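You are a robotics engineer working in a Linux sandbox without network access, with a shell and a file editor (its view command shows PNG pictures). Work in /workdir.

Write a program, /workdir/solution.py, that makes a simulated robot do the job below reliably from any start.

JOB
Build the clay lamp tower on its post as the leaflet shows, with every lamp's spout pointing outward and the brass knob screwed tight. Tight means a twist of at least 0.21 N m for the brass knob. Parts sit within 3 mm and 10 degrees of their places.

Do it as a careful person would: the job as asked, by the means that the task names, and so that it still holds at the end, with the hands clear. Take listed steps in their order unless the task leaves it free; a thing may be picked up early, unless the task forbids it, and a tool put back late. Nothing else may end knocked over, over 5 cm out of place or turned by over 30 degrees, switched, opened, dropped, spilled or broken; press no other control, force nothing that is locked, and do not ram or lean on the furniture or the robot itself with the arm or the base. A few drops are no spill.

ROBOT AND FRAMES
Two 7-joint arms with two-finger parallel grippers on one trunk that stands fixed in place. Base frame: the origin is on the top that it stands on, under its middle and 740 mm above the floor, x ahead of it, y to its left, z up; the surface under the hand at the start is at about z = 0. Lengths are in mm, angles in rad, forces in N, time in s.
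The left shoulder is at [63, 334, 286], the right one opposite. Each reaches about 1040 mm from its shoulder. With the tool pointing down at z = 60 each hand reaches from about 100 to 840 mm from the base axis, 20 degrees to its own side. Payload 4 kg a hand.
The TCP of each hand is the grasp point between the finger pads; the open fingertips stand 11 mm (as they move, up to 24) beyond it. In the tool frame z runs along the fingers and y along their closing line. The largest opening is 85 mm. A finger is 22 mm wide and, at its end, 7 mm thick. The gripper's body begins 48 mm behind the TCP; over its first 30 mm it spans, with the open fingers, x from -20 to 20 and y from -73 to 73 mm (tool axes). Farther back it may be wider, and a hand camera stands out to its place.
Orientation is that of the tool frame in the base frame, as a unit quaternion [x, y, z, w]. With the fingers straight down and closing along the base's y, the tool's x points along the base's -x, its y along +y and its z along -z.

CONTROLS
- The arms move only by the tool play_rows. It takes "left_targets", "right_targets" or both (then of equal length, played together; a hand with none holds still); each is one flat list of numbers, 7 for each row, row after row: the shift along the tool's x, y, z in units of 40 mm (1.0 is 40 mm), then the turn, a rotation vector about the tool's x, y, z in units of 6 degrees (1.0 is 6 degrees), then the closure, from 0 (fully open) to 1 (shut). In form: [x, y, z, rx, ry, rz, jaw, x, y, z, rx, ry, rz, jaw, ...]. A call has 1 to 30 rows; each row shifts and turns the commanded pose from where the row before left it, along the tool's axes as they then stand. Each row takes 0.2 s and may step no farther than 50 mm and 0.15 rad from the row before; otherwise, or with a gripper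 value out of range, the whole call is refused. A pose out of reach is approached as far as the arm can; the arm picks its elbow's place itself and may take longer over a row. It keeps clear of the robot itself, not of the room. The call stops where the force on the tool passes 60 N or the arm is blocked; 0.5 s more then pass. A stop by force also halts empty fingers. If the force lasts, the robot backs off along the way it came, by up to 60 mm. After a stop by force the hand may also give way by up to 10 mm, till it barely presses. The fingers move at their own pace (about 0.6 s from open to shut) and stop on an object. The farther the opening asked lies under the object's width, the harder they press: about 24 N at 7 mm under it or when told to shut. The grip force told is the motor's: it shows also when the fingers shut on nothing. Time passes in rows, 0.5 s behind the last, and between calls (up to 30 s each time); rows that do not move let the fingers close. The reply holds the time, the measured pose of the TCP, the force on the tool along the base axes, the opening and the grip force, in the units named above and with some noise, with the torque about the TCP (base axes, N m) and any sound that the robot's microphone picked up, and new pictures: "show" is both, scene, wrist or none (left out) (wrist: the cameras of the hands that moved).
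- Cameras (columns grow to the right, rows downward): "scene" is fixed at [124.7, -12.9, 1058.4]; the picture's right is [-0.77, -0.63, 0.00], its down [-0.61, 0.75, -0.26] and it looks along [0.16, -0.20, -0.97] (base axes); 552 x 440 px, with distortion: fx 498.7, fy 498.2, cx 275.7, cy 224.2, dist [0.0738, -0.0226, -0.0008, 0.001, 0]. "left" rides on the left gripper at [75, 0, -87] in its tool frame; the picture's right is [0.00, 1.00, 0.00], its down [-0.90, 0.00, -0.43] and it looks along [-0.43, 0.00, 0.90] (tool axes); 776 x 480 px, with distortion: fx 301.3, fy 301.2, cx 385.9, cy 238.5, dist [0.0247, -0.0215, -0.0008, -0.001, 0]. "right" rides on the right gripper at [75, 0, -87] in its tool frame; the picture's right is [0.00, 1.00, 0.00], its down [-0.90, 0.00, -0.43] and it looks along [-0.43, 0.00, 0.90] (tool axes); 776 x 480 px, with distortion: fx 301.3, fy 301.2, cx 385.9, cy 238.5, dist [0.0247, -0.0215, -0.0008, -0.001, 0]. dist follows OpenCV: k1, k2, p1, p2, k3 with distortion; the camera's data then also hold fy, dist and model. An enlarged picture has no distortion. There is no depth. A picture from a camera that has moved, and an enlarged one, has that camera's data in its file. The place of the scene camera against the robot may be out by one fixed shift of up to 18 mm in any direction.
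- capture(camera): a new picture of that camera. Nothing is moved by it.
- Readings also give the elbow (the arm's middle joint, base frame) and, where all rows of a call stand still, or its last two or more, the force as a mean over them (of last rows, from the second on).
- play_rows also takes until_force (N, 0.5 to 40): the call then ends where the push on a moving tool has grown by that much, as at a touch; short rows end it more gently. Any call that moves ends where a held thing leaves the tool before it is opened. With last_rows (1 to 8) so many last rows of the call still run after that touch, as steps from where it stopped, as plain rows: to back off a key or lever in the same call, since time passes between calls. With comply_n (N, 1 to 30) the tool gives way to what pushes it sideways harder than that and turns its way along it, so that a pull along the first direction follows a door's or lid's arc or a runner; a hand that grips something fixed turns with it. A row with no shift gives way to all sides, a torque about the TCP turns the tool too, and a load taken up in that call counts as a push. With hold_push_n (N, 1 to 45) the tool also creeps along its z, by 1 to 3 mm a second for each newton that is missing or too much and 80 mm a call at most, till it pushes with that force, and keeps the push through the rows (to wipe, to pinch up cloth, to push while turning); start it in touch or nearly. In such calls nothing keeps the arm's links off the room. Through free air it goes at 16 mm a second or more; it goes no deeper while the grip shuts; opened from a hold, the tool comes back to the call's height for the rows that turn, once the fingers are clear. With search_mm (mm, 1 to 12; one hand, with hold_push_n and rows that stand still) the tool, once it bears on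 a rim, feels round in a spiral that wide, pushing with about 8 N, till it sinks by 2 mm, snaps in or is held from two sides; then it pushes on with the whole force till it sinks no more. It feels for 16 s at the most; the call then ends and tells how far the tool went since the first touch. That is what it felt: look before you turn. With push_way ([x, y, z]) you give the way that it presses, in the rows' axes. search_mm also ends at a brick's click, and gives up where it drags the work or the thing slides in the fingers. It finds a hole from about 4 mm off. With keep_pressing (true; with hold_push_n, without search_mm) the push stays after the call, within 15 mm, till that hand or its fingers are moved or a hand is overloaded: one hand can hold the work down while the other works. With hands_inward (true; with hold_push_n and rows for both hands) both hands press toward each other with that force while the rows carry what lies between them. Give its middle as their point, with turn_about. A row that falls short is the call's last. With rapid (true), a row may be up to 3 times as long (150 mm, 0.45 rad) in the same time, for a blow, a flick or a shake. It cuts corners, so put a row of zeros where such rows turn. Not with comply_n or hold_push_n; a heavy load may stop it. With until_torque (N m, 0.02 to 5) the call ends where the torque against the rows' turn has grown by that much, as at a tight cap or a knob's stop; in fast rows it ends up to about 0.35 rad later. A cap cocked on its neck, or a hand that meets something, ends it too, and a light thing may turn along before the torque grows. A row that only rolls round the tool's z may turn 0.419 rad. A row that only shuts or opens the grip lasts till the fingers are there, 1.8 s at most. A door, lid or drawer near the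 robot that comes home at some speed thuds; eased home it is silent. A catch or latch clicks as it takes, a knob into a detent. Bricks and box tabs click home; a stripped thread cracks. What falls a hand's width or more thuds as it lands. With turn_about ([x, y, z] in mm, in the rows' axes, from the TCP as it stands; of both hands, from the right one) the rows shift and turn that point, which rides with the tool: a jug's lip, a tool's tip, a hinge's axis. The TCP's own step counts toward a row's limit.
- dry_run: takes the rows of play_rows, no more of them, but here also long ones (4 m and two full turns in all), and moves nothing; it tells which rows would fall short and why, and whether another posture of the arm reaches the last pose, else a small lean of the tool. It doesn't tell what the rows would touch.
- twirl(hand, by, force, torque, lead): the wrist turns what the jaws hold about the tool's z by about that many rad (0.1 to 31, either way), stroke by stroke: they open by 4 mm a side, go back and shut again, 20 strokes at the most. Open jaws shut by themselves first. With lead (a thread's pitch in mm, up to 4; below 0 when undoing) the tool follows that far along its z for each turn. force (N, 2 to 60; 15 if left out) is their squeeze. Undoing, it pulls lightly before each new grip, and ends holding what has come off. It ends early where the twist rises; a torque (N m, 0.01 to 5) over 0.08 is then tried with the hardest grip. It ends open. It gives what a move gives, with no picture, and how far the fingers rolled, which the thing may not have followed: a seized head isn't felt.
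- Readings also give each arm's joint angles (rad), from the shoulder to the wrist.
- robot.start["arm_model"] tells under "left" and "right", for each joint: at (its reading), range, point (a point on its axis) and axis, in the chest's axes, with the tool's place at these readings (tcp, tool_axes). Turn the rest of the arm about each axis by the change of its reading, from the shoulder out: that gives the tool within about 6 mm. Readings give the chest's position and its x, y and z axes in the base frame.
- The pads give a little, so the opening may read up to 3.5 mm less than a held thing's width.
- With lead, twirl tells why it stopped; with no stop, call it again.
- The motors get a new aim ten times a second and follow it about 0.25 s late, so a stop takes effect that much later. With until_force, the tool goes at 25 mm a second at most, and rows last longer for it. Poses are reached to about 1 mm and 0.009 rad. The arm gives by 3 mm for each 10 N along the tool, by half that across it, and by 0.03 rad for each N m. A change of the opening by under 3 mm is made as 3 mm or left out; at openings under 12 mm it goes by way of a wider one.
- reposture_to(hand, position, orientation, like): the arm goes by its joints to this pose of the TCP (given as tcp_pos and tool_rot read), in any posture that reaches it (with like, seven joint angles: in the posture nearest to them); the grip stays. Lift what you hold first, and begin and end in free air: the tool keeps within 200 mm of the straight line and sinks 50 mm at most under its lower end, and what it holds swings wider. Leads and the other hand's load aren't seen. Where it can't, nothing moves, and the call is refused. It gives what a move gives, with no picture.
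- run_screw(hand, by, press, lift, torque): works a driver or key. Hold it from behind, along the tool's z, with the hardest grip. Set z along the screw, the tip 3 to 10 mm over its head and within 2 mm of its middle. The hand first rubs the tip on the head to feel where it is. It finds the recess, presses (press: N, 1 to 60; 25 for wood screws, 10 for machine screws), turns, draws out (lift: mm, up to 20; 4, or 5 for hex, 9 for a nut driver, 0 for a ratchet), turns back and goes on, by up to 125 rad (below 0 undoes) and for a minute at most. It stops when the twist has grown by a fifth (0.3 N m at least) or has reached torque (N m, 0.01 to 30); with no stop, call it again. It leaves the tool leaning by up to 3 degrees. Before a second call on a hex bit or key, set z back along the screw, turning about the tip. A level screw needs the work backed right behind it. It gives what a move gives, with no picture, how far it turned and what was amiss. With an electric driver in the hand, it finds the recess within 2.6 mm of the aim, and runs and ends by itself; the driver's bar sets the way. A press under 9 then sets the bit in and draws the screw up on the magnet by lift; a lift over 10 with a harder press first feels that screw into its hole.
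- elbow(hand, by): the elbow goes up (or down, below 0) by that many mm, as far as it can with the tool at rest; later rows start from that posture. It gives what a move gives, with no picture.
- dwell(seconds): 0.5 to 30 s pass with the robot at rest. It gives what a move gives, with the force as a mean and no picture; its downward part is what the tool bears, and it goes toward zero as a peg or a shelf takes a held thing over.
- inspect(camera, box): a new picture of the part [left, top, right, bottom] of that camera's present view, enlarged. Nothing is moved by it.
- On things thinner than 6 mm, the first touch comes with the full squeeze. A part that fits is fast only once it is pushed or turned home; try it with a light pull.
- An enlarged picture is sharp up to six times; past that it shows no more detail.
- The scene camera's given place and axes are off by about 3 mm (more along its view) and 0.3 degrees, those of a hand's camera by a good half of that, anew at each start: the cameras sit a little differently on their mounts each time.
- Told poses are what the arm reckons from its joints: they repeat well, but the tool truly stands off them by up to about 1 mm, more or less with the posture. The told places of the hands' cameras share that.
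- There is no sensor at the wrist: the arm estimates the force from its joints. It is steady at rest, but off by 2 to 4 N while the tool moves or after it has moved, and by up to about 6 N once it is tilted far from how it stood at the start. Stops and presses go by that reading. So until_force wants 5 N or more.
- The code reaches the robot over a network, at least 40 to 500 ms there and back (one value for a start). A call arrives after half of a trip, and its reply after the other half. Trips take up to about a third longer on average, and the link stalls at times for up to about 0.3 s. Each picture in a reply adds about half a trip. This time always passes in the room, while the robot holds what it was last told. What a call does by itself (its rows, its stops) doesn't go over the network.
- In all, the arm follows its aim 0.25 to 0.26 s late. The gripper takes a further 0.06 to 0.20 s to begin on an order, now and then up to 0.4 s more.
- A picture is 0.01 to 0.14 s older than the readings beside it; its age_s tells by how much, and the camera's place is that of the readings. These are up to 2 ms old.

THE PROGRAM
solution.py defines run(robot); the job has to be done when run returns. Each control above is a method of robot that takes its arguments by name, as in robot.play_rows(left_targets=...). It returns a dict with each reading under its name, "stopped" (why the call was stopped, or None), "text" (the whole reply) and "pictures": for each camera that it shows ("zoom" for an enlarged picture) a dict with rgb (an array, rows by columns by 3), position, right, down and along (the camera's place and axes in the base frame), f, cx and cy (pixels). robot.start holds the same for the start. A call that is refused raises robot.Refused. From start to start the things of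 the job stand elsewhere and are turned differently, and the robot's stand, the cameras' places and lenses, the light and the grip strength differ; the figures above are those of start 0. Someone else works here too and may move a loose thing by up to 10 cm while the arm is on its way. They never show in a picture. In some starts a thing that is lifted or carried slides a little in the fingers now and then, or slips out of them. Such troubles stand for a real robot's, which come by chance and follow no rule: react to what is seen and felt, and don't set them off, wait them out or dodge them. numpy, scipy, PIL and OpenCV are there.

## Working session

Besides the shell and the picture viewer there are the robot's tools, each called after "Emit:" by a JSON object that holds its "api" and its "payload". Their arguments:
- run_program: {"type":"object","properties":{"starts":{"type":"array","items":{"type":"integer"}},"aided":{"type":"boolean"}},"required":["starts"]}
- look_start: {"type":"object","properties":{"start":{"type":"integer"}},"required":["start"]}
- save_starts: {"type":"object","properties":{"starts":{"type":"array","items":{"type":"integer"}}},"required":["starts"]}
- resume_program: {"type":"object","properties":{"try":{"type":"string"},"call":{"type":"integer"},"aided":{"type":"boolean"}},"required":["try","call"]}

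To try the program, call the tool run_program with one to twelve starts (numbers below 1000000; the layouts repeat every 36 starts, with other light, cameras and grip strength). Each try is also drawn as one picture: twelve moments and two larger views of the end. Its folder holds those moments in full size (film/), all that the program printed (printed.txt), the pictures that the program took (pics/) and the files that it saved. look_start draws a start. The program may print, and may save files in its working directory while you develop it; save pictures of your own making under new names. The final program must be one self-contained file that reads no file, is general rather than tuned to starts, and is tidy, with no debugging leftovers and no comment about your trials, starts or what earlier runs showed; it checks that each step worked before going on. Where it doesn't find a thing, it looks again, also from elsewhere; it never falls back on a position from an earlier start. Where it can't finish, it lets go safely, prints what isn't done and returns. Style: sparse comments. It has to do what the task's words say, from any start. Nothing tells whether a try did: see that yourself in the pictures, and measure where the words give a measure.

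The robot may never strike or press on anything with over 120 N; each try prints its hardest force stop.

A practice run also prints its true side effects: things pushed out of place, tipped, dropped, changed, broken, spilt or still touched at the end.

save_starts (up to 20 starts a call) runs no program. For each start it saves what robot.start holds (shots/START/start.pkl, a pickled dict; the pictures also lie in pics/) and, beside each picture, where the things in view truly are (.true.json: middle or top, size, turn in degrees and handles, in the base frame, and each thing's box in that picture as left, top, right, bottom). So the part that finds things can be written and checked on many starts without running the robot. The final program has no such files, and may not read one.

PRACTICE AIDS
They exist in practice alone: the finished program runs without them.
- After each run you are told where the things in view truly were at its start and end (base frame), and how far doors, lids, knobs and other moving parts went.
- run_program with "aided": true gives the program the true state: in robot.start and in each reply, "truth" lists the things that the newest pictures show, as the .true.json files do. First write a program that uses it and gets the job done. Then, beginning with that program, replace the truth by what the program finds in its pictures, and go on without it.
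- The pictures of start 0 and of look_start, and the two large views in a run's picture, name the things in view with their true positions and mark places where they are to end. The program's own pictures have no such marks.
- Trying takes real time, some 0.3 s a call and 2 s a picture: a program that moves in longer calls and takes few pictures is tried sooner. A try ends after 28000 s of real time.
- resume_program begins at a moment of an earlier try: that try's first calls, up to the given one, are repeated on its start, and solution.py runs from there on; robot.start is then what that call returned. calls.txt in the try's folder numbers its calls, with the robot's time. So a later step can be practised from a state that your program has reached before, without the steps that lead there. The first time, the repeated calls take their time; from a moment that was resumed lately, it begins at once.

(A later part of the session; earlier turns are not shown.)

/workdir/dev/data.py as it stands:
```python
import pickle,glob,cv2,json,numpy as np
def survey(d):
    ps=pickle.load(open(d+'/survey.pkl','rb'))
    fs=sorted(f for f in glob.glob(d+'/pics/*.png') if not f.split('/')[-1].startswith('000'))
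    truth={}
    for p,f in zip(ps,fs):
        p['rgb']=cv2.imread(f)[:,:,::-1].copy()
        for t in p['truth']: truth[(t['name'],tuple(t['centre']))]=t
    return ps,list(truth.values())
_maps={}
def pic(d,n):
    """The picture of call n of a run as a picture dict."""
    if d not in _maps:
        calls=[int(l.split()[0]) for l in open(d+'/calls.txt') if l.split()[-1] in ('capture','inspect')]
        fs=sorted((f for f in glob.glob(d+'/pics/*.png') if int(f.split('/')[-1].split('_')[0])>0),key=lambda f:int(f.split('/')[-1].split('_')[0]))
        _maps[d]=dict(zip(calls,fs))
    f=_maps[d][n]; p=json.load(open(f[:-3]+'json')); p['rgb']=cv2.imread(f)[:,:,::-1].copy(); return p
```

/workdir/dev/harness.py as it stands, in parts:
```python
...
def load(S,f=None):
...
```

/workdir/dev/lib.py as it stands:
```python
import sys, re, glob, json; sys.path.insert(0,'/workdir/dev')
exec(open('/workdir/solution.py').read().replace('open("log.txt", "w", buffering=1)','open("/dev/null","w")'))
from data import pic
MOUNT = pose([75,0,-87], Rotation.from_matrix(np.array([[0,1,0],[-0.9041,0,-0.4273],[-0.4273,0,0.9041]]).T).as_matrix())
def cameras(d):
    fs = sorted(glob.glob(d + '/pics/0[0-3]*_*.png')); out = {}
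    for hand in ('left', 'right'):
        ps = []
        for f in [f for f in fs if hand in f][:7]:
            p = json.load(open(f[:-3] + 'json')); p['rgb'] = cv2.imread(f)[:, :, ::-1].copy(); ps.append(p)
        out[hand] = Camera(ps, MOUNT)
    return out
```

```bash
cd /workdir && ls runs/038_start159/*.pkl | head -20; python3 - <<'E'
import pickle,glob,numpy as np
np.set_printoptions(precision=1,suppress=True)
for f in sorted(glob.glob('/workdir/runs/038_start159/*.pkl'))[:30]:
    st=pickle.load(open(f,'rb'))
    for n,P,placed in st['things']:
        if n=='brass knob': print(f[-22:], (P@[0,0,21,1])[:3], round(np.degrees(np.arccos(P[2,2]))))
E
for r in 014_start15 016_start15 021_start51 028_start87; do echo $r; grep "examine brass" runs/$r/log.txt | head -2; grep -i "knob" runs/$r/log.txt | grep -E "SHIFT|fetch|plan|cost" | head -2; done; sed -n 255,264p runs/038_start159/log.txt; cat dev/mkstate.py | head -20
```

```text
runs/038_start159/state_0054.pkl
runs/038_start159/state_0105.pkl
runs/038_start159/state_0149.pkl
runs/038_start159/state_0195.pkl
runs/038_start159/state_0240.pkl
runs/038_start159/state_0283.pkl
runs/038_start159/state_0328.pkl
runs/038_start159/state_0368.pkl
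runs/038_start159/state_0410.pkl
runs/038_start159/state_0454.pkl
runs/038_start159/state_0504.pkl
runs/038_start159/state_0549.pkl
runs/038_start159/state_0591.pkl
runs/038_start159/state_0633.pkl
runs/038_start159/state_0675.pkl
runs/038_start159/state_0720.pkl
runs/038_start159/state_0767.pkl
runs/038_start159/state_0813.pkl
runs/038_start159/state_0859.pkl
runs/038_start159/state_0906.pkl
tart159/state_0054.pkl [ 153.5 -269.9   25.3] 94
tart159/state_0105.pkl [ 153.5 -269.9   25.3] 94
tart159/state_0149.pkl [ 153.5 -269.9   25.3] 94
tart159/state_0195.pkl [ 153.5 -269.9   25.3] 94
tart159/state_0240.pkl [ 153.5 -269.9   25.3] 94
tart159/state_0283.pkl [ 153.5 -269.9   25.3] 94
tart159/state_0328.pkl [ 153.5 -269.9   25.3] 94
tart159/state_0368.pkl [ 153.5 -269.9   25.3] 94
tart159/state_0410.pkl [ 153.5 -269.9   25.3] 94
tart159/state_0454.pkl [ 153.5 -269.9   25.3] 94
tart159/state_0504.pkl [ 153.5 -269.9   25.3] 94
tart159/state_0549.pkl [ 153.5 -269.9   25.3] 94
tart159/state_0591.pkl [ 153.5 -269.9   25.3] 94
tart159/state_0633.pkl [ 153.5 -269.9   25.3] 94
tart159/state_0675.pkl [ 153.5 -269.9   25.3] 94
tart159/state_0720.pkl [ 120.7 -294.    11.5] 114
tart159/state_0767.pkl [ 121.4 -293.9   11.2] 114
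tart159/state_0813.pkl [ 121.2 -293.7   11.2] 113
tart159/state_0859.pkl [ 121.3 -293.5   11.1] 115
tart159/state_0906.pkl [ 121.  -293.6   11.1] 114
tart159/state_0953.pkl [ 121.  -293.3   11.5] 113
tart159/state_0999.pkl [ 121.2 -293.5   11.2] 113
014_start15
   63    examine brass knob m0.43 n94 err [-0.6  0.1 -0.2] tilt 89/90 dyaw 0.0 #51
016_start15
  796    examine brass knob m0.37 n81 err [-0.4 -0.7 -1. ] tilt 89/90 dyaw 0.0 #685
  841    examine brass knob m0.37 n96 err [-0.4 -1.3  0.3] tilt 90/90 dyaw 0.0 #723
  802 plan brass knob right cost 8.5 SHIFT w42 tilt 89 lean 180 az -120 z 21 | world slant 30 toward -8
  841 plan brass knob right cost 1.9 SHIFT w30 tilt 90 lean 63 az 0 z 21 | world slant 27 toward -59
021_start51
  803    examine brass knob m0.41 n92 err [1.  0.1 0.4] tilt 89/90 dyaw 0.0 #667
028_start87
  970    examine brass knob m0.32 n88 err [ 0.2 -0.5 -0.2] tilt 91/90 dyaw 0.0 #732
 1033    examine brass knob m0.64 n67 err [-0.3  1.5 -0. ] tilt 0/0 dyaw 0.0 #773
  979 plan brass knob left cost 8.3 SHIFT w30 tilt 91 lean 105 az -15 z 3 | world slant 21 toward -98
 1033 plan brass knob left cost 1.5 direct tilt 0 lean 0 az 90 z 28 | world slant 0 toward -71
  934    verify d[-0.7  1.1 -0.6] r[ 0.5 -0.2  2.2] yellow lamp m0.19 n32 err [ 0.1  1.1 -0.1] tilt 1/0 dyaw 0.3 #710
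  934 DONE yellow lamp real 1382 rss 573
  943    look brass knob [0. 0. 0.]
  945    look brass knob [  0. 150.   0.]
  945    examine brass knob m0.53 n89 err [-0.3  1.   0.5] tilt 114/115 dyaw 0.0 #720
  952    unwind right [ 0.3  0.1  0.5  1.7 -0.   1.3  0.2]
  954       -> [-0.2  0.1 -0.   1.7  0.   1.3  0.1] [ 395.1 -381.3  326. ]
  960 TROUBLE there is no way to take the brass knob
  976    unwind left [ 0.3 -0.1  1.2  1.8  0.1  1.3  0.9]
  980       -> [-0.7 -0.   0.3  1.8  0.   1.3  1. ] [219.7 586.4 325.5]
"""Rebuilds the first survey of a run from its pictures -> my/state_S.pkl"""
exec(open('/workdir/dev/lib.py').read())
import data
for d in sys.argv[1:]:
    S=d.split('start')[-1]
    calls=[int(l.split()[0]) for l in open(d+'/calls.txt') if l.split()[-1]=='capture']
    if len(calls)<12: print(d,'too few'); continue
    cams=cameras(d); ps=[pic(d,n) for n in calls[4:12]]
    views=[View(cams['left' if i<4 else 'right'],p) for i,p in enumerate(ps)]
    t=Table(); t.find(views); t.chart(views)
    pickle.dump(dict(things=[(x.kind.name,x.pose,x.placed) for x in t.things],ground=t.ground,level=t.level),open(f'/workdir/my/state_{S}.pkl','wb'))
    print(d,len(t.things))Traceback (most recent call last):
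  File "<stdin>", line 5, in <module>
KeyError: 'things'
```

View /workdir/runs/038_start159/o_0720_examine_brassknob.jpg

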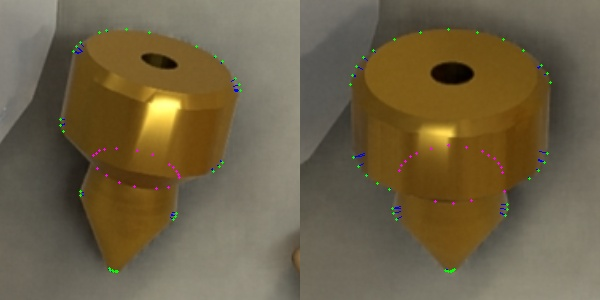

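```bash
cd /workdir && python3 - <<'E'
import glob,json,os,cv2,numpy as np
d='runs/038_start159'
times={int(l.split()[0]):float(l.split()[1]) for l in open(d+'/calls.txt')}
tiles=[]
for f in sorted(glob.glob(d+'/pics/*.json'), key=lambda f:int(os.path.basename(f).split('_')[0])):
    n=int(os.path.basename(f).split('_')[0]); c=json.load(open(f))
    if 'scene' in f or 'position' not in c or c['f']>400 or n>725: continue
    im=cv2.imread(f[:-4]+'png'); R=np.array([c['right'],c['down'],c['along']])
    p=R@(np.array([140,-282,18])-np.array(c['position']))
    if p[2]<50: continue
    u=p[:2]/p[2]*c['f']+[c['cx'],c['cy']]; h=int(60*c['f']/p[2])
    if not (5<u[0]<771 and 5<u[1]<330): continue
    t=cv2.getRectSubPix(im,(2*h,2*h),(float(u[0]),float(u[1]))); t=cv2.resize(t,(150,150),interpolation=cv2.INTER_CUBIC)
    cv2.putText(t,'%d %.0fs'%(n,times.get(n,0)),(2,12),0,0.45,(255,0,0),1); tiles.append(t)
while len(tiles)%8: tiles.append(np.zeros_like(tiles[0]))
cv2.imwrite('my/a.png',np.vstack([np.hstack(tiles[i:i+8]) for i in range(0,len(tiles),8)])); print(len(tiles))
E
grep -E "plan|DONE" runs/038_start159/log.txt | sed -n 14,40p | cut -c1-150
```

```text
16
  565 plan red lamp right cost 2.9 direct tilt 0 lean 0 az -135 z 33 | world slant 0 toward 35
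  605 DONE red lamp real 875 rss 573
  615 plan tall bead right cost 2.0 direct tilt 0 lean 48 az 120 z 44 | world slant 48 toward 120
  668 DONE tall bead real 986 rss 573
  686 plan narrow tier right cost 0.8 direct tilt 0 lean 0 az 0 z 39 | world slant 0 toward 16
  730 DONE narrow tier real 1096 rss 573
  740 plan yellow lamp right cost 3.0 direct tilt 0 lean -18 az 180 z 33 | world slant 18 toward 54
  782 DONE yellow lamp real 1170 rss 573
  792 plan yellow lamp right cost 1.8 direct tilt 0 lean 0 az -15 z 33 | world slant 0 toward -136
  835 DONE yellow lamp real 1245 rss 573
  843 plan yellow lamp right cost 1.4 direct tilt 0 lean 0 az 150 z 33 | world slant 0 toward 142
  882 DONE yellow lamp real 1314 rss 573
  891 plan yellow lamp right cost 2.3 direct tilt 0 lean 18 az 15 z 33 | world slant 18 toward 175
  934 DONE yellow lamp real 1382 rss 573
```

View /workdir/my/a.png

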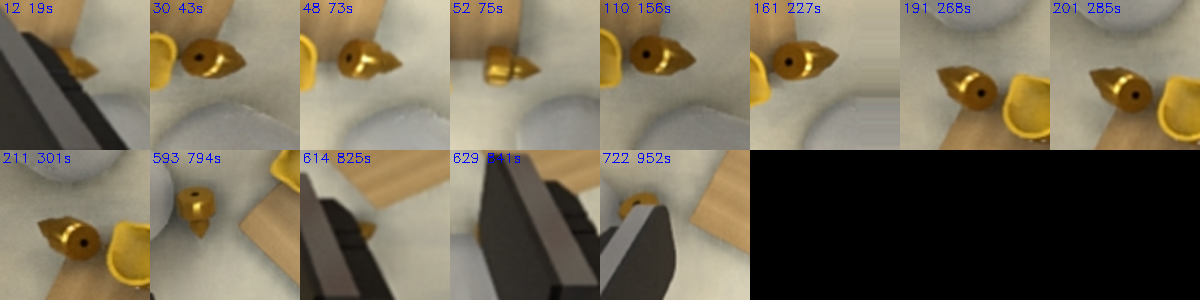

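```bash
cd /workdir && sed -n 50,75p dev/harness.py | cut -c1-200; sed -n 80,97p src/05_dev.py | cut -c1-220; grep -n "def choose" -A28 src/50_job.py | cut -c1-170
```

```text
        if not new: R=spin(heading(R))
        P=pose(mid-R@k.middle[0],R)
    pts=apply(P,k.pieces.reshape(-1,3)); P[2,3]-=(pts[:,2]-table.level[cells(pts)]).min(); thing.pose=k.plain(P)
class Sim(Job):
    def examine(s,thing):
        s.study(s.look_down(thing.middle,(0,120)),thing,2); s.robot.width=thing.kind.width
    def study(s,arm,thing,count): return []
    def confirm(s,arm,thing): return None,thing.pose
    def follow(s,arm): return True
    def measure_tower(s,arm,count): pass
    def measure_post(s):
        arm=s.look_down(s.post.middle,(0,)); arm.go(shifted(arm.at,UP*-27)); s.post_heading=heading(s.post.pose)
    def verify(s,arm,thing): return s.accept(thing)
    def set_down(s,arm):
        th=arm.held; Job.set_down(s,arm); fall(th,s.table)
Imprint=lambda *a:None
def load(S,f=None):
    st=pickle.load(open(f or f'/workdir/my/states/{S}.pkl','rb'))
    job=Sim(Fake(S)); t=job.table; t.ground,t.level=(cv2.imdecode(st[k],-1).astype('f4')/10 for k in ('ground','level')); t.wall=st['wall']
    for n,P,placed in st['things']:
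        th=Thing(KINDS[n],P); th.placed=placed; t.things.append(th)
    job.centre=st['centre']; job.arms[1].wall=t.wall; job.done=[t.things[i] for i in st['done']]; job.stack=st['stack']; job.post_heading=st['post_heading']
    for a,b,q,P in zip(job.arms,job.robot.arms.values(),st['joints'],st['at']): a.joints=b.joints=q; a.at=a.aim=b.at=P
    job.thing=t.things[st['thing']] if st['thing'] is not None else None
    return job
def build_to(job,n):
def peak():
    import resource; return resource.getrusage(resource.RUSAGE_SELF).ru_maxrss // 1024
def dump_state(job, thing=None, name=None):
    t = job.table
    with open(name or "state_%04d.pkl" % _state["n"], "wb") as f:
        pickle.dump(dict(things=[(x.kind.name, x.pose, x.placed) for x in t.things], ground=cv2.imencode(".png", (t.ground * 10).astype("u2"))[1], level=cv2.imencode(".png", (t.level * 10).astype("u2"))[1],
                         wall=t.wall, centre=job.centre, joints=[a.joints for a in job.arms], at=[a.at for a in job.arms], thing=t.things.index(thing) if thing else None,
                         done=[t.things.index(x) for x in job.done], stack=job.stack, post_heading=job.post_heading), f)
def look_only(job):
    for th in sorted((x for x in job.table.things if not x.placed), key=lambda x: x.middle[1]):
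        try: job.examine(th)
        except (Trouble, job.robot.Refused) as e: note("TROUBLE", e, th.middle); job.recover()
    try: job.measure_post()
    except (Trouble, job.robot.Refused) as e: note("TROUBLE", e)
    job.take_over(None); dump_state(job, name="state.pkl"); note("rss", peak())
def elbow_check(arm, guess, reply, options):
    real = arm.forward(arm.joints[None])[2][0, 3]; off = real - guess[1][0, -1, 3]; margin = min(real[1], guess[1][0, :, 3, 1].min()) - arm.wall
    if np.linalg.norm(off) > 25 or margin < 60: note("   elbow", arm.hand, "off", off, "wall %.0f" % margin, guess[0][0, -1], arm.joints, "#%d" % _state["n"])
288:    def choose(self, thing):
289-        """A plan to take the part to its place, or else to set it down better. What goes on the post must stand."""
290-        ready = thing.kind in LAMPS or tilt(thing.pose) < 0.01
291-        rooms = lambda slack=0: [self.room(arm, thing, slack) for arm in self.arms]
292-        dump_state(self, thing)  # dev
293-        for limit in (6, np.inf):
294-            if ready:
295-                plan = plan_fetch(self.arms, rooms(), thing, self.seats(thing.kind), self.active)
296-            else:
297-                plan = plan_shift(self.arms, rooms(), thing, self.active)
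298-            if plan and plan.cost < limit and self.active in (None, plan.arm):
299-                return plan
300-            self.take_over(None)
301-        for slack, far in ((0, False), (0, True), (2, True), (2, False)):
302-            self.park(self.arms[1], far)
303-            plan = plan_shift(self.arms, rooms(slack), thing, None)
304-            if plan:
305-                return plan
306-        raise Trouble(f"there is no way to take the {thing.kind.name}")
307-
308-    def descend(self, arm, goal, what):
309-        """Lowers the open fingers round a part."""
310-        arm.go(shifted(goal, UP * 45), 15)
311-        if not arm.move(goal, 5, until_force=GUARD) and arm.at[2, 3] > goal[2, 3] + 2:
312-            self.table.mishaps.append(goal)
313-            raise Trouble(f"the fingers met something on the way to the {what}")
314-
315-    def approach(self, thing):
316-        """Brings the open fingers over the part, and plans anew if it proves to be turned another way."""
```

```bash
cd /workdir && wc -l src/* && cat build.sh && cat /tmp/ed.py
```

```text
   104 src/05_dev.py
    95 src/10_geom.py
    94 src/15_parts.py
   216 src/20_arm.py
   321 src/30_vision.py
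   213 src/35_table.py
   233 src/40_plan.py
   584 src/50_job.py
  1860 total
#!/bin/sh
cd /workdir
parts="src/15_parts.py src/30_vision.py src/20_arm.py src/35_table.py src/40_plan.py src/50_job.py"
if [ "$1" = final ]; then cat src/10_geom.py $parts | grep -v '# dev$' > solution.py
else cat src/10_geom.py src/05_dev.py $parts $1 > solution.py; fi
python3 -m py_compile solution.py && wc -l solution.py
def sub(path, a, b, n=1):
    s = open(path).read()
    assert s.count(a) >= 1, (path, a)
    open(path, 'w').write(s.replace(a, b) if n == 0 else s.replace(a, b, n))
def span(path, a, b, new):
    s = open(path).read(); i = s.index(a); j = s.index(b, i) if b else len(s)
    open(path, 'w').write(s[:i] + new + s[j:])
G,P,V,A,T,L,J,D = ('/workdir/src/'+n for n in ('10_geom.py','15_parts.py','30_vision.py','20_arm.py','35_table.py','40_plan.py','50_job.py','05_dev.py'))
```

```bash
cd /workdir && sed -n 1,420p src/50_job.py
```

```text
# ---------------------------------------------------------------- the job

HIGH, STAND_OFF, KNOB_REST, SEATED, ASKEW = 325.0, 70.0, 183.0, 3.5, rad(7)
GUARD, TWIST, LAST_TWIST, PITCH, ATTEMPTS = 9.0, 0.32, 0.42, 1.0, 7
KNOB_GRIP = 5.5 + fingertip(KNOB.width)
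OFFSETS = np.array([(x, y, z) for x in range(-200, 201, 50) for y in range(-200, 201, 50) for z in (0, 50)
                    if np.hypot(x, y) < 230], float)


class Job:
    def __init__(self, robot):
        self.robot, self.table = robot, Table()
        self.arms = [Arm(robot, hand) for hand in ("left", "right")]
        self.active, self.centre = None, (self.arms[0].at[:2, 3] + self.arms[1].at[:2, 3]) / 2
        self.stack, self.done, self.tried, self.post_heading, self.jammed = FOOT.height, [], [], 0.0, False
        self.attempt, self.random = 0, np.random.default_rng(0)
        self.setbacks = Trouble, robot.Refused, ValueError, cv2.error

    def other(self, arm):
        return self.arms[arm is self.arms[0]]

    def room(self, arm, without=None, slack=0):
        """With a part in hand the room is a little wider, so that a plan once begun still fits."""
        return Room(self.table, arm, self.other(arm), without or arm.held, 2 if arm.held else slack)

    def todo(self):
        steps = list(STEPS)
        for thing in self.done:
            steps.remove(thing.kind)
        return steps

    # ------------------------------------------------------------ looking

    def post_at(self, arm, ahead, aside):
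        """A pose high over the work, with the hand straight down and the camera ahead."""
        point = np.array([np.clip(self.centre[0], 300, 400) + ahead, self.centre[1] + arm.side * aside]) - arm.base
        least = 340 if arm.base[1] - arm.wall < 200 else 220
        return pose([*(arm.base + unit(point) * np.clip(np.linalg.norm(point), least, 570)), HIGH], tool_axes(0.0))

    def cross(self, arm, goal):
        """Takes an empty hand up and over to a high pose."""
        arm.rise(HOVER)
        for height in (HIGH, HIGH, 295, HOVER):
            routes = Routes(arm, arm.joints, shifted(arm.at, UP * (height - arm.at[2, 3])), goal[None])
            path = routes.paths[0, :Routes.ACROSS]
            if np.isfinite(routes.cost[0]) and arm.can_follow(path):
                return arm.go(path)
            arm.raise_elbow()
        note("   reposture", arm.hand, arm.joints, arm.at[:3, 3], goal[:3, 3], routes.cost)  # dev
        arm.move(shifted(arm.at, UP * (HIGH - arm.at[2, 3])), 25)
        arm.reposture(goal, [0, 0.3, 0, 1.6, 0, 1.2, 0])

    def park(self, arm, far=False):
        aside = max(470, 520 - self.centre[1]) if arm.side > 0 else 520 if far else 470
        goal = self.post_at(arm, 230 if far else -80, aside)
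        if apart(arm.at, goal) > 10:
            self.cross(arm, goal)
            arm.raise_elbow()
            arm.unwind()

    def begin(self):
        """Turns the cameras to the work and finds its middle."""
        for arm in self.arms:
            arm.rise(HIGH)
        for arm in self.arms:
            arm.pictures = [self.robot.start["pictures"][arm.hand], arm.picture()]
            self.cross(arm, pose([400, arm.at[1, 3], HIGH], tool_axes(0.0)))
            arm.raise_elbow()
            arm.pictures.append(arm.picture())
            arm.camera = Camera(arm.pictures, arm.mount)
        views = [View(arm.camera, picture) for arm in self.arms for picture in arm.pictures[1:]]
        for self.centre, _ in spots(FOOT, mosaic([(view, view.showing(FOOT.colours)) for view in views], 15), 1):
            note("centre", self.centre)  # dev
            self.arms[1].wall = self.centre[1] - 610

    def survey(self, shift=0.0):
        """Pictures the whole table and finds every loose part anew."""
        for arm in sorted(self.arms, key=lambda arm: -arm.side * (arm.at[1, 3] - self.centre[1])):
            arm.set_jaw(FULL_OPENING)
            self.park(arm)
        views = []
        for arm in self.arms:
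            pictures = []
            for ahead, aside in ((130, 390), (130, 110), (-80, 110), (-80, 390)):
                self.cross(arm, self.post_at(arm, ahead + shift, aside - abs(shift)))
                pictures.append(arm.picture())
            if not self.table.things:
                arm.camera = Camera(arm.pictures + pictures, arm.mount)
            views += [View(arm.camera, picture) for picture in pictures]
            self.park(arm)
        self.active, self.table.things = None, [thing for thing in self.table.things if thing.placed and self.done]
        if self.done:
            self.table.find_tower(views)
            for lamp in [thing for thing in self.done if thing.kind in LAMPS and self.table.seems_gone(thing, views)]:
                self.done.remove(lamp)
                lamp.placed = False
        self.table.find(views)
        self.table.chart(views)
        self.arms[1].wall = self.table.wall
        report(self, views)  # dev
        if not self.table.all(FOOT):
            raise Trouble("the foot was not found")

    def study(self, arm, thing, count):
        """Enlarged views of a thing from near the hand, where neither the fingers, their load nor a shoulder hide it.

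        After trouble the places are varied."""
        wide, room, start, views = arm.view(), self.room(arm), arm.at, []
        rim, bare = wide.outline(thing.kind, thing.pose[None])
        pixels = wide.project(rim[bare] - OFFSETS[:, None])[0]
        score = np.nan_to_num(sample((~wide.hidden).astype(np.float32), pixels)).mean(1)
        sight = thing.middle - wide.frame[:3, 3] - OFFSETS
        facing = thing.pose[:3, 2] * np.sign(thing.pose[2, 2]) if thing.kind in LAMPS else UP
        score -= np.linalg.norm(OFFSETS * [1, 1, 3], axis=1) / 2000 + 0.6 * (1 + unit(sight) @ facing)
        line = thing.middle[:2] - np.linspace(0.4, 1, 5)[:, None, None] * sight[:, :2]
        score -= sum(ramp(np.linalg.norm(line - other.base, axis=-1).min(0), 90, 60) for other in self.arms)
        score += 0.07 * self.attempt * self.random.random(len(OFFSETS))
        goals, shape = shifted(np.broadcast_to(start, (len(OFFSETS), 4, 4)), OFFSETS), hand_shape(arm.jaw - PLAY)
        for _ in range(count):
            paths = between(arm.at, goals, 6)
            cost, _, places = strain(arm, arm.joints, paths)
            for i in np.argsort(0.1 * cost - score)[:np.isfinite(cost).sum()]:
                if room.clear(paths[i], places[i], shape) and arm.can_follow(paths[i]):
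                    arm.go(goals[i])
                    score += np.minimum(np.linalg.norm((OFFSETS - OFFSETS[i])[:, :2], axis=1), 150) / 400
                    note("   look", thing.kind.name, OFFSETS[i])  # dev
                    break
            views.append(arm.view(thing))
        return views

    def look_down(self, point, distances):
        """Brings either camera over the point, or short of it by one of the distances."""
        goals = pose([0, 0, HOVER], tool_axes(AZIMUTHS, 0.3))
        goals[:, :2, 3] = point[:2] - (goals @ self.arms[0].mount)[:, :2, 3]
        ahead = unit(goals[:, :3, 0] * [1, 1, 0])
        goals = np.concatenate([shifted(goals, -distance * ahead) for distance in distances])
        return self.reach(goals, FULL_OPENING - PLAY)[0]

    def examine(self, thing):
        """Finds out closely how a loose part lies."""
        views = self.study(self.look_down(thing.middle, (0, 120)), thing, 2)
        sights = self.table.sights(thing, views)
        thing.pose, misfit, seen = locate(thing.kind, thing.middle, thing.pose[:3, :3], sights, self.table.gauge(thing))
        check(self, "examine", thing, misfit, seen, views)  # dev
        if misfit > 1.2 or seen < 20:
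            raise Trouble(f"the {thing.kind.name} is not where it was")

    def confirm(self, arm, thing):
        """Makes sure that the part still lies before the fingers; gives the view and the pose that it shows."""
        view = arm.view(thing)
        frame, misfit, seen = refit(thing, self.table.sights(thing, [view]), NEARLY_STILL, reaches=(8, 6, 4, 3),
                                    axes=thing.pose[:3, :3] if thing.kind in LAMPS else np.eye(3))
        check(self, "confirm d%s r%s" % change(thing.pose, frame, arm.at[:3, :3]), Thing(thing.kind, frame, [thing]), misfit, seen, [view])  # dev
        leeway = 4 if turned(frame, thing.pose) < ASKEW else 8
        if seen > 8 and (misfit > 1.9 + thing.kind.gloss or apart(frame, thing.pose) > leeway):
            raise Trouble(f"the {thing.kind.name} has been moved")
        return view, frame

    def follow(self, arm):
        """Finds out how the part sits in the fingers by now; tells whether that could be seen."""
        thing = arm.held
        if not arm.holds():
            raise Trouble(f"the {thing.kind.name} is not in the fingers")
        view = arm.view(thing)
        frame, match = arm.imprint.follow(view, thing.pose)
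        followed(self, arm, view, frame, match)  # dev
        if match > 0.35:
            arm.grip, thing.pose = np.linalg.inv(arm.at) @ frame, frame
        return match > 0.35

    # ------------------------------------------------------------ the tower

    @property
    def top(self):
        """The highest part of the tower that stands out enough to be measured."""
        return [thing for thing in self.table.all(FOOT) + self.done if thing.kind in (FOOT, *TIERS)][-1]

    @property
    def post(self):
        return self.table.all(POST)[0]

    def measure_tower(self, arm, count):
        """Finds the tower closely by its top part and the lamps on that."""
        lamps = [lamp for lamp in self.done if lamp.kind in LAMPS and lamp.pose[2, 3] > self.top.pose[2, 3]]
        top = joined([self.top] + lamps)
        for _ in range(2):
            views = self.study(arm, top, count)
            frame, misfit, seen = best_of(*fit(top.kind, top.pose, self.table.sights(top, views, arm.held), ON_LEVEL))
            check(self, "tower d%s r%.1f" % ((frame - top.pose)[:3, 3], np.degrees(wrap(heading(frame) - heading(top.pose)))), Thing(top.kind, frame, top.parts), misfit, seen, views)  # dev
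            # Past a load, little shows of the foot: that counts for less than what was seen before.
            if arm.held and self.top.kind is FOOT and seen >= 10 and misfit <= 1.3 and apart(frame, top.pose) < 5:
                return self.table.move_tower(top, shifted(top.pose, 0.35 * (frame - top.pose)[:3, 3]))
            if seen >= 20 and misfit <= 1.3:
                return self.table.move_tower(top, frame)
        if seen >= 20 or not arm.held or apart(frame, top.pose) > 8:
            raise Trouble("the tower is not where it was")

    def measure_post(self):
        """Finds the heading of the square post from straight above."""
        arm = self.look_down(self.post.middle, (0,))
        self.measure_tower(arm, 1)
        goal = shifted(arm.at, (self.post.pose - arm.at @ arm.mount @ pose(arm.camera.offset))[:3, 3] * [1, 1, 0])
        arm.go([goal, shifted(goal, UP * (235 - goal[2, 3]))])
        view = arm.view(self.post)
        square, clearness = view.square_near(self.post.pose[:3, 3] + UP * POST_TOP, 9)
        post_truth(self, view, square, clearness)  # dev
        if clearness < 1.3:
            raise Trouble("the post's square was not made out")
        self.post_heading = heading(square)

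    def seats(self, kind):
        """All the poses in which the part would be in its place."""
        if kind in LAMPS:
            tier = self.table.all(TIERS[LAMPS.index(kind)])[0]
            outward = spin(np.arctan2(*tier.kind.seats.T[::-1]))
            rings = tier.pose @ pose([[*seat, RING_TOP - PEG] for seat in tier.kind.seats], outward)
            taken = [thing.pose for thing in self.done if thing.kind is kind]
            return np.array([ring for ring in rings if all(apart(ring, frame) > 25 for frame in taken)])
        bearings = self.post_heading + np.arange(4) * np.pi / 2 if kind in TIERS else np.arange(12) * np.pi / 6
        seats = pose([*self.post.pose[:2, 3], KNOB_REST if kind is KNOB else self.stack], spin(bearings))
        return seats if kind.flip is None else np.concatenate([seats, seats @ kind.flip])

    def accept(self, thing):
        """Counts the part as built in if it sits in one of its places."""
        seats = self.seats(thing.kind)
        seat, frame = seats[apart(seats, thing.pose).argmin()], thing.kind.plain(thing.pose)
        askew = abs(wrap(heading(frame) - heading(seat))) if thing.kind in LAMPS else 0
        if apart(frame, seat) < 4 and max(askew, tilt(frame)) < ASKEW:
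            thing.pose, thing.placed = pose(seat[:3, 3], spin(heading(frame))), True
            self.done.append(thing)
            self.stack += thing.kind.height * (thing.kind not in LAMPS)
        return thing.placed

    def verify(self, arm, thing):
        """Looks at a part that has just been let go. A bead does not show against the clay, but was felt going home."""
        if thing.kind.flip is None:
            views = self.study(arm, thing, 1)
            frame, misfit, _ = refit(thing, self.table.sights(thing, views), NEARLY_LEVEL)
            check(self, "verify d%s r%s" % change(thing.pose, frame, np.eye(3)), Thing(thing.kind, frame, thing.parts), misfit, _, views)  # dev
            if misfit > 1.2:
                return False
            thing.pose = frame
        return self.accept(thing)

    # ------------------------------------------------------------ handling

    def take_over(self, arm):
        if self.active is not arm and self.active:
            self.park(self.active)
        self.active = arm

    def reach(self, goals, width, without=None):
        """Brings either empty hand over one of the tool poses."""
        def effort(arm):
            distance = np.linalg.norm(goals[0, :2, 3] - arm.base)
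            return awkward(arm, goals).min() + distance / 500 + 0.5 * (arm is not self.active)

        for arm in sorted(self.arms, key=effort):
            self.take_over(arm)
            arm.raise_elbow()
            found = plan_reach(arm, self.room(arm, without), goals, width)
            if found:
                arm.set_jaw(width + PLAY)
                arm.go(found[1])
                return arm, found[0]
        raise Trouble("no arm gets there")

    def free_spots(self, thing, origin):
        """A few places beside the tower with room round them; for a part that stood well on one side, on the other."""
        heights, radius = stamp(self.table.ground, self.table.pieces(thing)), np.abs(thing.kind.pieces[..., :2]).max()
        flat = (heights == self.table.level) & (cv2.morphologyEx(heights, cv2.MORPH_GRADIENT, disc(2)) == 0)
        space = cv2.distanceTransform(flat.astype(np.uint8), cv2.DIST_L2, 5) * CELL - radius
        sides = np.array([[np.clip(self.centre[0], 350, 390), self.centre[1] + side] for side in (-240, 240)])
        away = np.min([np.linalg.norm(CELLS - side, axis=-1) for side in sides
                       if tilt(origin) > 0.01 or np.linalg.norm(origin[:2, 3] - side) > 120], 0)
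        score = np.minimum(space, 45) - away / 10 - np.linalg.norm(CELLS - thing.middle[:2], axis=-1) / 50
        score[space < 8] = -np.inf
        for arm in self.arms:
            score -= 40 * ramp(np.linalg.norm(CELLS - arm.base, axis=-1), 330, 230)
        for _ in range(5):
            cell = np.unravel_index(score.argmax(), score.shape)
            if np.isfinite(score[cell]):
                yield np.r_[CELLS[cell], heights[cell]]
                score[np.linalg.norm(CELLS - CELLS[cell], axis=-1) < 110] = -np.inf

    def choose(self, thing):
        """A plan to take the part to its place, or else to set it down better. What goes on the post must stand."""
        ready = thing.kind in LAMPS or tilt(thing.pose) < 0.01
        rooms = lambda slack=0: [self.room(arm, thing, slack) for arm in self.arms]
        dump_state(self, thing)  # dev
        for limit in (6, np.inf):
            if ready:
                plan = plan_fetch(self.arms, rooms(), thing, self.seats(thing.kind), self.active)
            else:
                plan = plan_shift(self.arms, rooms(), thing, self.active)
            if plan and plan.cost < limit and self.active in (None, plan.arm):
                return plan
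            self.take_over(None)
        for slack, far in ((0, False), (0, True), (2, True), (2, False)):
            self.park(self.arms[1], far)
            plan = plan_shift(self.arms, rooms(slack), thing, None)
            if plan:
                return plan
        raise Trouble(f"there is no way to take the {thing.kind.name}")

    def descend(self, arm, goal, what):
        """Lowers the open fingers round a part."""
        arm.go(shifted(goal, UP * 45), 15)
        if not arm.move(goal, 5, until_force=GUARD) and arm.at[2, 3] > goal[2, 3] + 2:
            self.table.mishaps.append(goal)
            raise Trouble(f"the fingers met something on the way to the {what}")

    def approach(self, thing):
        """Brings the open fingers over the part, and plans anew if it proves to be turned another way."""
        for _ in range(3):
            plan = self.choose(thing)
            arm, goal = plan.arm, thing.pose @ plan.grip
            note("plan", thing.kind.name, arm.hand, "cost %.1f" % plan.cost, "direct" if plan.direct else "SHIFT w%d" % plan.width, describe(thing, plan.grip))  # dev
            self.take_over(arm)
            self.table.mishaps.append(goal)
            arm.set_jaw(plan.width + PLAY)
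            arm.go(plan.path)
            arm.go(shifted(goal, UP * STAND_OFF), 30)
            frame = self.confirm(arm, thing)[1]
            if turned(frame, thing.pose) < ASKEW:
                return plan
            thing.pose = frame
            self.table.mishaps.pop()
        raise Trouble(f"the way in which the {thing.kind.name} is turned was not made out")

    def fetch(self, thing, plan):
        """Grips and lifts the part. Until that has worked, the grip stands listed as a mishap."""
        kind, arm, goal = thing.kind, plan.arm, thing.pose @ plan.grip
        self.descend(arm, goal, kind.name)
        view, thing.pose = self.confirm(arm, thing)
        arm.imprint, arm.origin = Imprint(view, thing, arm.at), thing.pose
        imprinted(arm, view, thing)  # dev
        arm.set_jaw(kind.width - 8)
        note("   gripped", arm.opening, arm.squeeze, arm.at[:3, 3] - goal[:3, 3], arm.force)  # dev
        if not kind.width - 5 < arm.opening < max(plan.width, kind.width) + 5 or arm.squeeze < 5:
            raise Trouble(f"the fingers missed the {kind.name}")
        arm.held, arm.grip, centre = thing, np.linalg.inv(arm.at) @ thing.pose, np.mean(kind.band) * UP[None]
        arm.grip[1, 3] += (apply(np.linalg.inv(plan.grip), centre) - apply(arm.grip, centre))[0, 1]
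        arm.trail = [arm.at]
        arm.lift()
        self.table.mishaps.pop()

    def aim_for(self, arm, targets, cost=0.0):
        """Carries the part over the best of the targets and tells which; with no way there, back over where it lay."""
        def plan():
            width = max(arm.held.kind.width, arm.opening)
            return plan_reach(arm, self.room(arm), targets @ np.linalg.inv(arm.grip), width, cost)

        found = plan() or arm.raise_elbow() or plan() or arm.retrace() or plan()
        if found:
            arm.go(found[1])
            return found[0]

    def release(self, arm):
        arm.set_jaw(max(arm.held.kind.width, round(arm.opening)) + PLAY)
        arm.held = None
        arm.lift()

    def lower(self, arm, target, entry, press, searches=0):
        """Lowers the part to the target, whose mouth lies `entry` higher; tells by how much it stopped short."""
        goal = target @ np.linalg.inv(arm.grip)
        for height, step in ((entry + 30, 30), (entry + 14, 8), (entry + 6, 4)):
            if arm.at[2, 3] > goal[2, 3] + height:
                arm.go(shifted(goal, UP * height), step)
        note("   over the mouth", arm.at[:3, 3] - goal[:3, 3], np.degrees(turn_of(arm.at[:3, :3] @ goal[:3, :3].T)), arm.force)  # dev
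        for search in range(searches + 1):
            if search:
                goal = shifted(goal, arm.feel_for_hole() * [1, 1, 0])
                note("   searched", arm.at[:3, 3] - (target @ np.linalg.inv(arm.grip))[:3, 3], arm.force)  # dev
            for height, step in ((entry - 3, 2), (5, 5), (-press, 1.5)):
                stage = shifted(goal, UP * height)
                if arm.at[2, 3] > stage[2, 3] + 1 and not arm.move(stage, step, until_force=GUARD):
                    break
            note("   lowered", arm.at[:3, 3] - goal[:3, 3], np.degrees(turn_of(arm.at[:3, :3] @ goal[:3, :3].T)), arm.force, arm.opening)  # dev
            short = arm.at[2, 3] - goal[2, 3]
            if short < SEATED or short > entry + 4 or not arm.holds():
                break
        return short

    def deliver(self, arm):
        """Puts the held part in its place and lets go; tells whether it came to that."""
        thing, kind = arm.held, arm.held.kind
        for _ in range(3):
            if self.aim_for(arm, self.seats(kind)) is None:
                return False
            self.measure_tower(arm, 1 if kind in LAMPS else 2)
            for _ in range(3):
                index, before = self.aim_for(arm, self.seats(kind)), thing.pose
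                if index is None or not self.follow(arm):
                    return False
                if abs(tilt(thing.pose) - tilt(before)) < rad(3):
                    break
            seat = self.seats(kind)[index]
            entry = PEG if kind in LAMPS else STUD_TIP - kind.plain(seat)[2, 3]
            short = self.lower(arm, seat, entry, 0 if kind in (*LAMPS, KNOB) else 3, kind not in LAMPS)
            if not arm.holds() and short > entry - 8:
                raise Trouble(f"the {kind.name} left the fingers")
            if short < SEATED or not arm.holds():
                self.release(arm)
                thing.pose = kind.plain(seat)
                return True
            arm.rise(HOVER)
        return False

    def set_down(self, arm):
        """Puts the held part on a free spot, upright if it can, or else back where it lay."""
        thing = arm.held
        self.follow(arm)
        tools, cost = (part[0] for part in ways_down(thing.kind, np.linalg.inv(arm.grip)[None], arm.opening))
        rests, cost = pose(axes=spin(AZIMUTHS))[:, None] @ tools @ arm.grip, np.tile(cost, len(AZIMUTHS))
        spots = np.reshape(list(self.free_spots(thing, arm.origin)), (-1, 3))
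        rests = np.reshape([shifted(rests, spot) for spot in spots], (-1, 4, 4))
        cost = (cost + 0.4 * np.arange(len(spots))[:, None]).ravel()
```

```bash
cd /workdir && sed -n 420,584p src/50_job.py
```

```text
        cost = (cost + 0.4 * np.arange(len(spots))[:, None]).ravel()
        index = self.aim_for(arm, rests, cost)
        target = arm.origin if index is None else rests[index]
        if index is None:
            self.table.mishaps.append(target @ np.linalg.inv(arm.grip))
        note("   set down at", target[:3, 3], "tilt %.0f" % np.degrees(tilt(target)))  # dev
        self.follow(arm)
        self.lower(arm, target, 8, 1)
        self.release(arm)
        thing.pose = thing.kind.plain(target)

    def recover(self):
        """Sets down what is still held and takes the hands up."""
        for arm in self.arms:
            arm.read(self.robot.dwell(seconds=0.5))
            if arm.holds():
                arm.rise(HOVER)
                self.set_down(arm)
            arm.held = None
            if arm.at[2, 3] < HOVER - 3:
                arm.set_jaw(min(max(arm.jaw, arm.opening + PLAY), FULL_OPENING))
                arm.rise(HOVER)

    def close_in(self, thing, grips):
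        """Puts the open fingers round a part that is on the post."""
        goals = lambda: pose([*self.post.pose[:2, 3], thing.pose[2, 3]]) @ grips
        arm, _ = self.reach(goals(), thing.kind.width, thing)
        self.measure_tower(arm, 2)
        arm, index = self.reach(goals(), thing.kind.width, thing)
        self.descend(arm, goals()[index], thing.kind.name)
        return arm

    def feel_for_bead(self, kind):
        """A bead that has fallen onto the post does not show against the clay; the fingers can tell."""
        bead, (grips, cost) = Thing(kind, self.seats(kind)[0]), grips_of(kind)
        arm = self.close_in(bead, grips[cost < 0.5])
        arm.held, arm.grip = bead, np.linalg.inv(arm.at) @ bead.pose
        arm.set_jaw(kind.width - 8)
        found = arm.holds()
        self.release(arm)
        if found:
            bead.pose = self.seats(kind)[0]
            self.table.things.append(bead)
        return found and self.accept(bead)

    def add(self):
        """Builds in the next part; of several alike that have not been tried, the one that lies worst goes first."""
        kind = self.todo()[0]
        loose = [thing for thing in self.table.all(kind) if not thing.placed]
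        if not loose:
            if kind.flip is not None and self.attempt and self.feel_for_bead(kind):
                return
            raise Trouble(f"no {kind.name} was found")
        tries = lambda thing: sum(np.linalg.norm(thing.middle - point) < 20 for point in self.tried)
        thing = min(loose, key=lambda thing: 10 * tries(thing) - tilt(thing.pose) - 4 * (thing.middle[2] > 45))
        self.tried.append(thing.middle)
        for _ in range(5):
            if kind in TIERS:
                self.measure_post()
            self.examine(thing)
            if self.accept(thing):
                return
            plan = self.approach(thing)
            self.fetch(thing, plan)
            if not (plan.direct and self.deliver(plan.arm)):
                self.set_down(plan.arm)
            elif self.verify(plan.arm, thing):
                return
        raise Trouble(f"the {kind.name} would not go into its place")

    def straddle(self, arm, height):
        """Centres the open fingers on the knob, which stands at about that height, with the wrist off its stops."""
        roll = -np.clip(arm.joints[6], -0.6, 0.6) * (arm.axes[6] @ arm.tool[:3, 2])
        arm.set_jaw(KNOB.width + PLAY)
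        arm.go(pose([*self.post.pose[:2, 3], height + KNOB_GRIP], arm.at[:3, :3] @ spin(roll)), 4)

    def twirl(self, arm, height, by, **options):
        """Turns the knob; tells how far the fingers rolled and whether the twist stopped them."""
        self.straddle(arm, height)
        reply = arm.read(self.robot.twirl(hand=arm.hand, by=by, force=15, lead=np.sign(by) * PITCH, **options))
        note("   twirl", reply["stopped"], arm.at[:3, 3] - self.post.pose[:3, 3], arm.opening, arm.force, reply.get("fingers rolled"))  # dev
        arm.aim, arm.jaw = arm.at, None
        return abs(reply["fingers rolled"]), "torque" in (reply["stopped"] or "")

    def wring(self, arm, height):
        """Gives the knob a last slow turn, kept short as the foot may follow; tells whether the twist stopped it."""
        self.straddle(arm, height)
        arm.set_jaw(KNOB.width - 8)
        before = arm.at  # dev
        ran = arm.play(arm.aim @ pose(axes=spin(rad(np.arange(2, 25, 2)))), until_torque=LAST_TWIST)
        note("   wring", ran, "%.1f" % np.degrees(turned(before, arm.at)), arm.opening, arm.joints[6])  # dev
        return not ran and arm.opening > KNOB.width - 5

    def tighten(self):
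        """Screws the knob down until a fresh grip feels it tight, and looks whether it has come down onto the tier."""
        knob, home = self.table.all(KNOB)[0], self.stack - KNOB.height
        height, knob.pose[2, 3] = np.clip(knob.pose[2, 3], home, KNOB_REST), home
        arm = self.close_in(knob, pose(UP * (height - home + KNOB_GRIP), tool_axes(AZIMUTHS)))
        knob_angle(self, arm, "before")  # dev
        if self.jammed:
            self.twirl(arm, KNOB_REST, -2 * np.pi)
        for _ in range(8):
            rolled, stopped = self.twirl(arm, height, 31, torque=TWIST)
            height = max(height - PITCH * rolled / (2 * np.pi), home)
            if stopped: knob_angle(self, arm, "twirled")  # dev
            tight = stopped and (self.wring(arm, height) or rolled < 1)
            if tight:
                break
        arm.set_jaw(KNOB.width + PLAY)
        knob_angle(self, arm, "after")  # dev
        arm.lift()
        views = self.study(arm, knob, 2)
        frame, misfit, _ = best_of(*fit(KNOB, knob.pose, self.table.sights(knob, views), UPRIGHT))
        check(self, "tight %s" % frame[:3, 3], Thing(KNOB, frame, knob.parts), misfit, _, views)  # dev
        self.jammed = tight and misfit < 1.2 and frame[2, 3] > home + 3.5
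        if self.jammed or not tight:
            knob.pose[2, 3] = frame[2, 3]
            raise Trouble("the knob did not go down tight")

    def insist(self, step):
        """Does a step; after trouble it tidies up, looks at the whole table again and starts the step anew."""
        for self.attempt in range(ATTEMPTS):
            try:
                if self.attempt:
                    self.recover()
                    self.survey((-40, 0, 40)[self.attempt % 3])
                return step()
            except self.setbacks as trouble:
                print(f"Trouble: {trouble}")
                note("TROUBLE", trouble)  # dev
                failure = trouble
        raise failure

    def look_round(self):
        if not self.attempt:
            self.survey()

    def build(self):
        self.begin()
        self.insist(self.look_round)
        if ONLY_LOOK: return look_only(self)  # dev
        for _ in range(2 * len(STEPS)):
            if not self.todo():
                self.insist(self.tighten)
                self.insist(self.look_round)
                if not self.todo():
                    return
            self.insist(self.add)
            note("DONE", self.done[-1].kind.name, "real %.0f" % (time.time() - _state["t0"]), "rss", peak())  # dev
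        raise Trouble("parts keep coming out of their places")


def run(robot):
    robot = watch(robot)  # dev
    job = Job(robot)
    try:
        job.build()
    except job.setbacks as trouble:
        left = [kind.name for kind in job.todo()] + ["tightening the knob"]
        print(f"Not finished, as {trouble}. Still to do: {', '.join(left)}.")
    try:
        job.recover()
        job.take_over(None)
    except job.setbacks as trouble:
        print(f"The hands could not be taken aside: {trouble}.")
```

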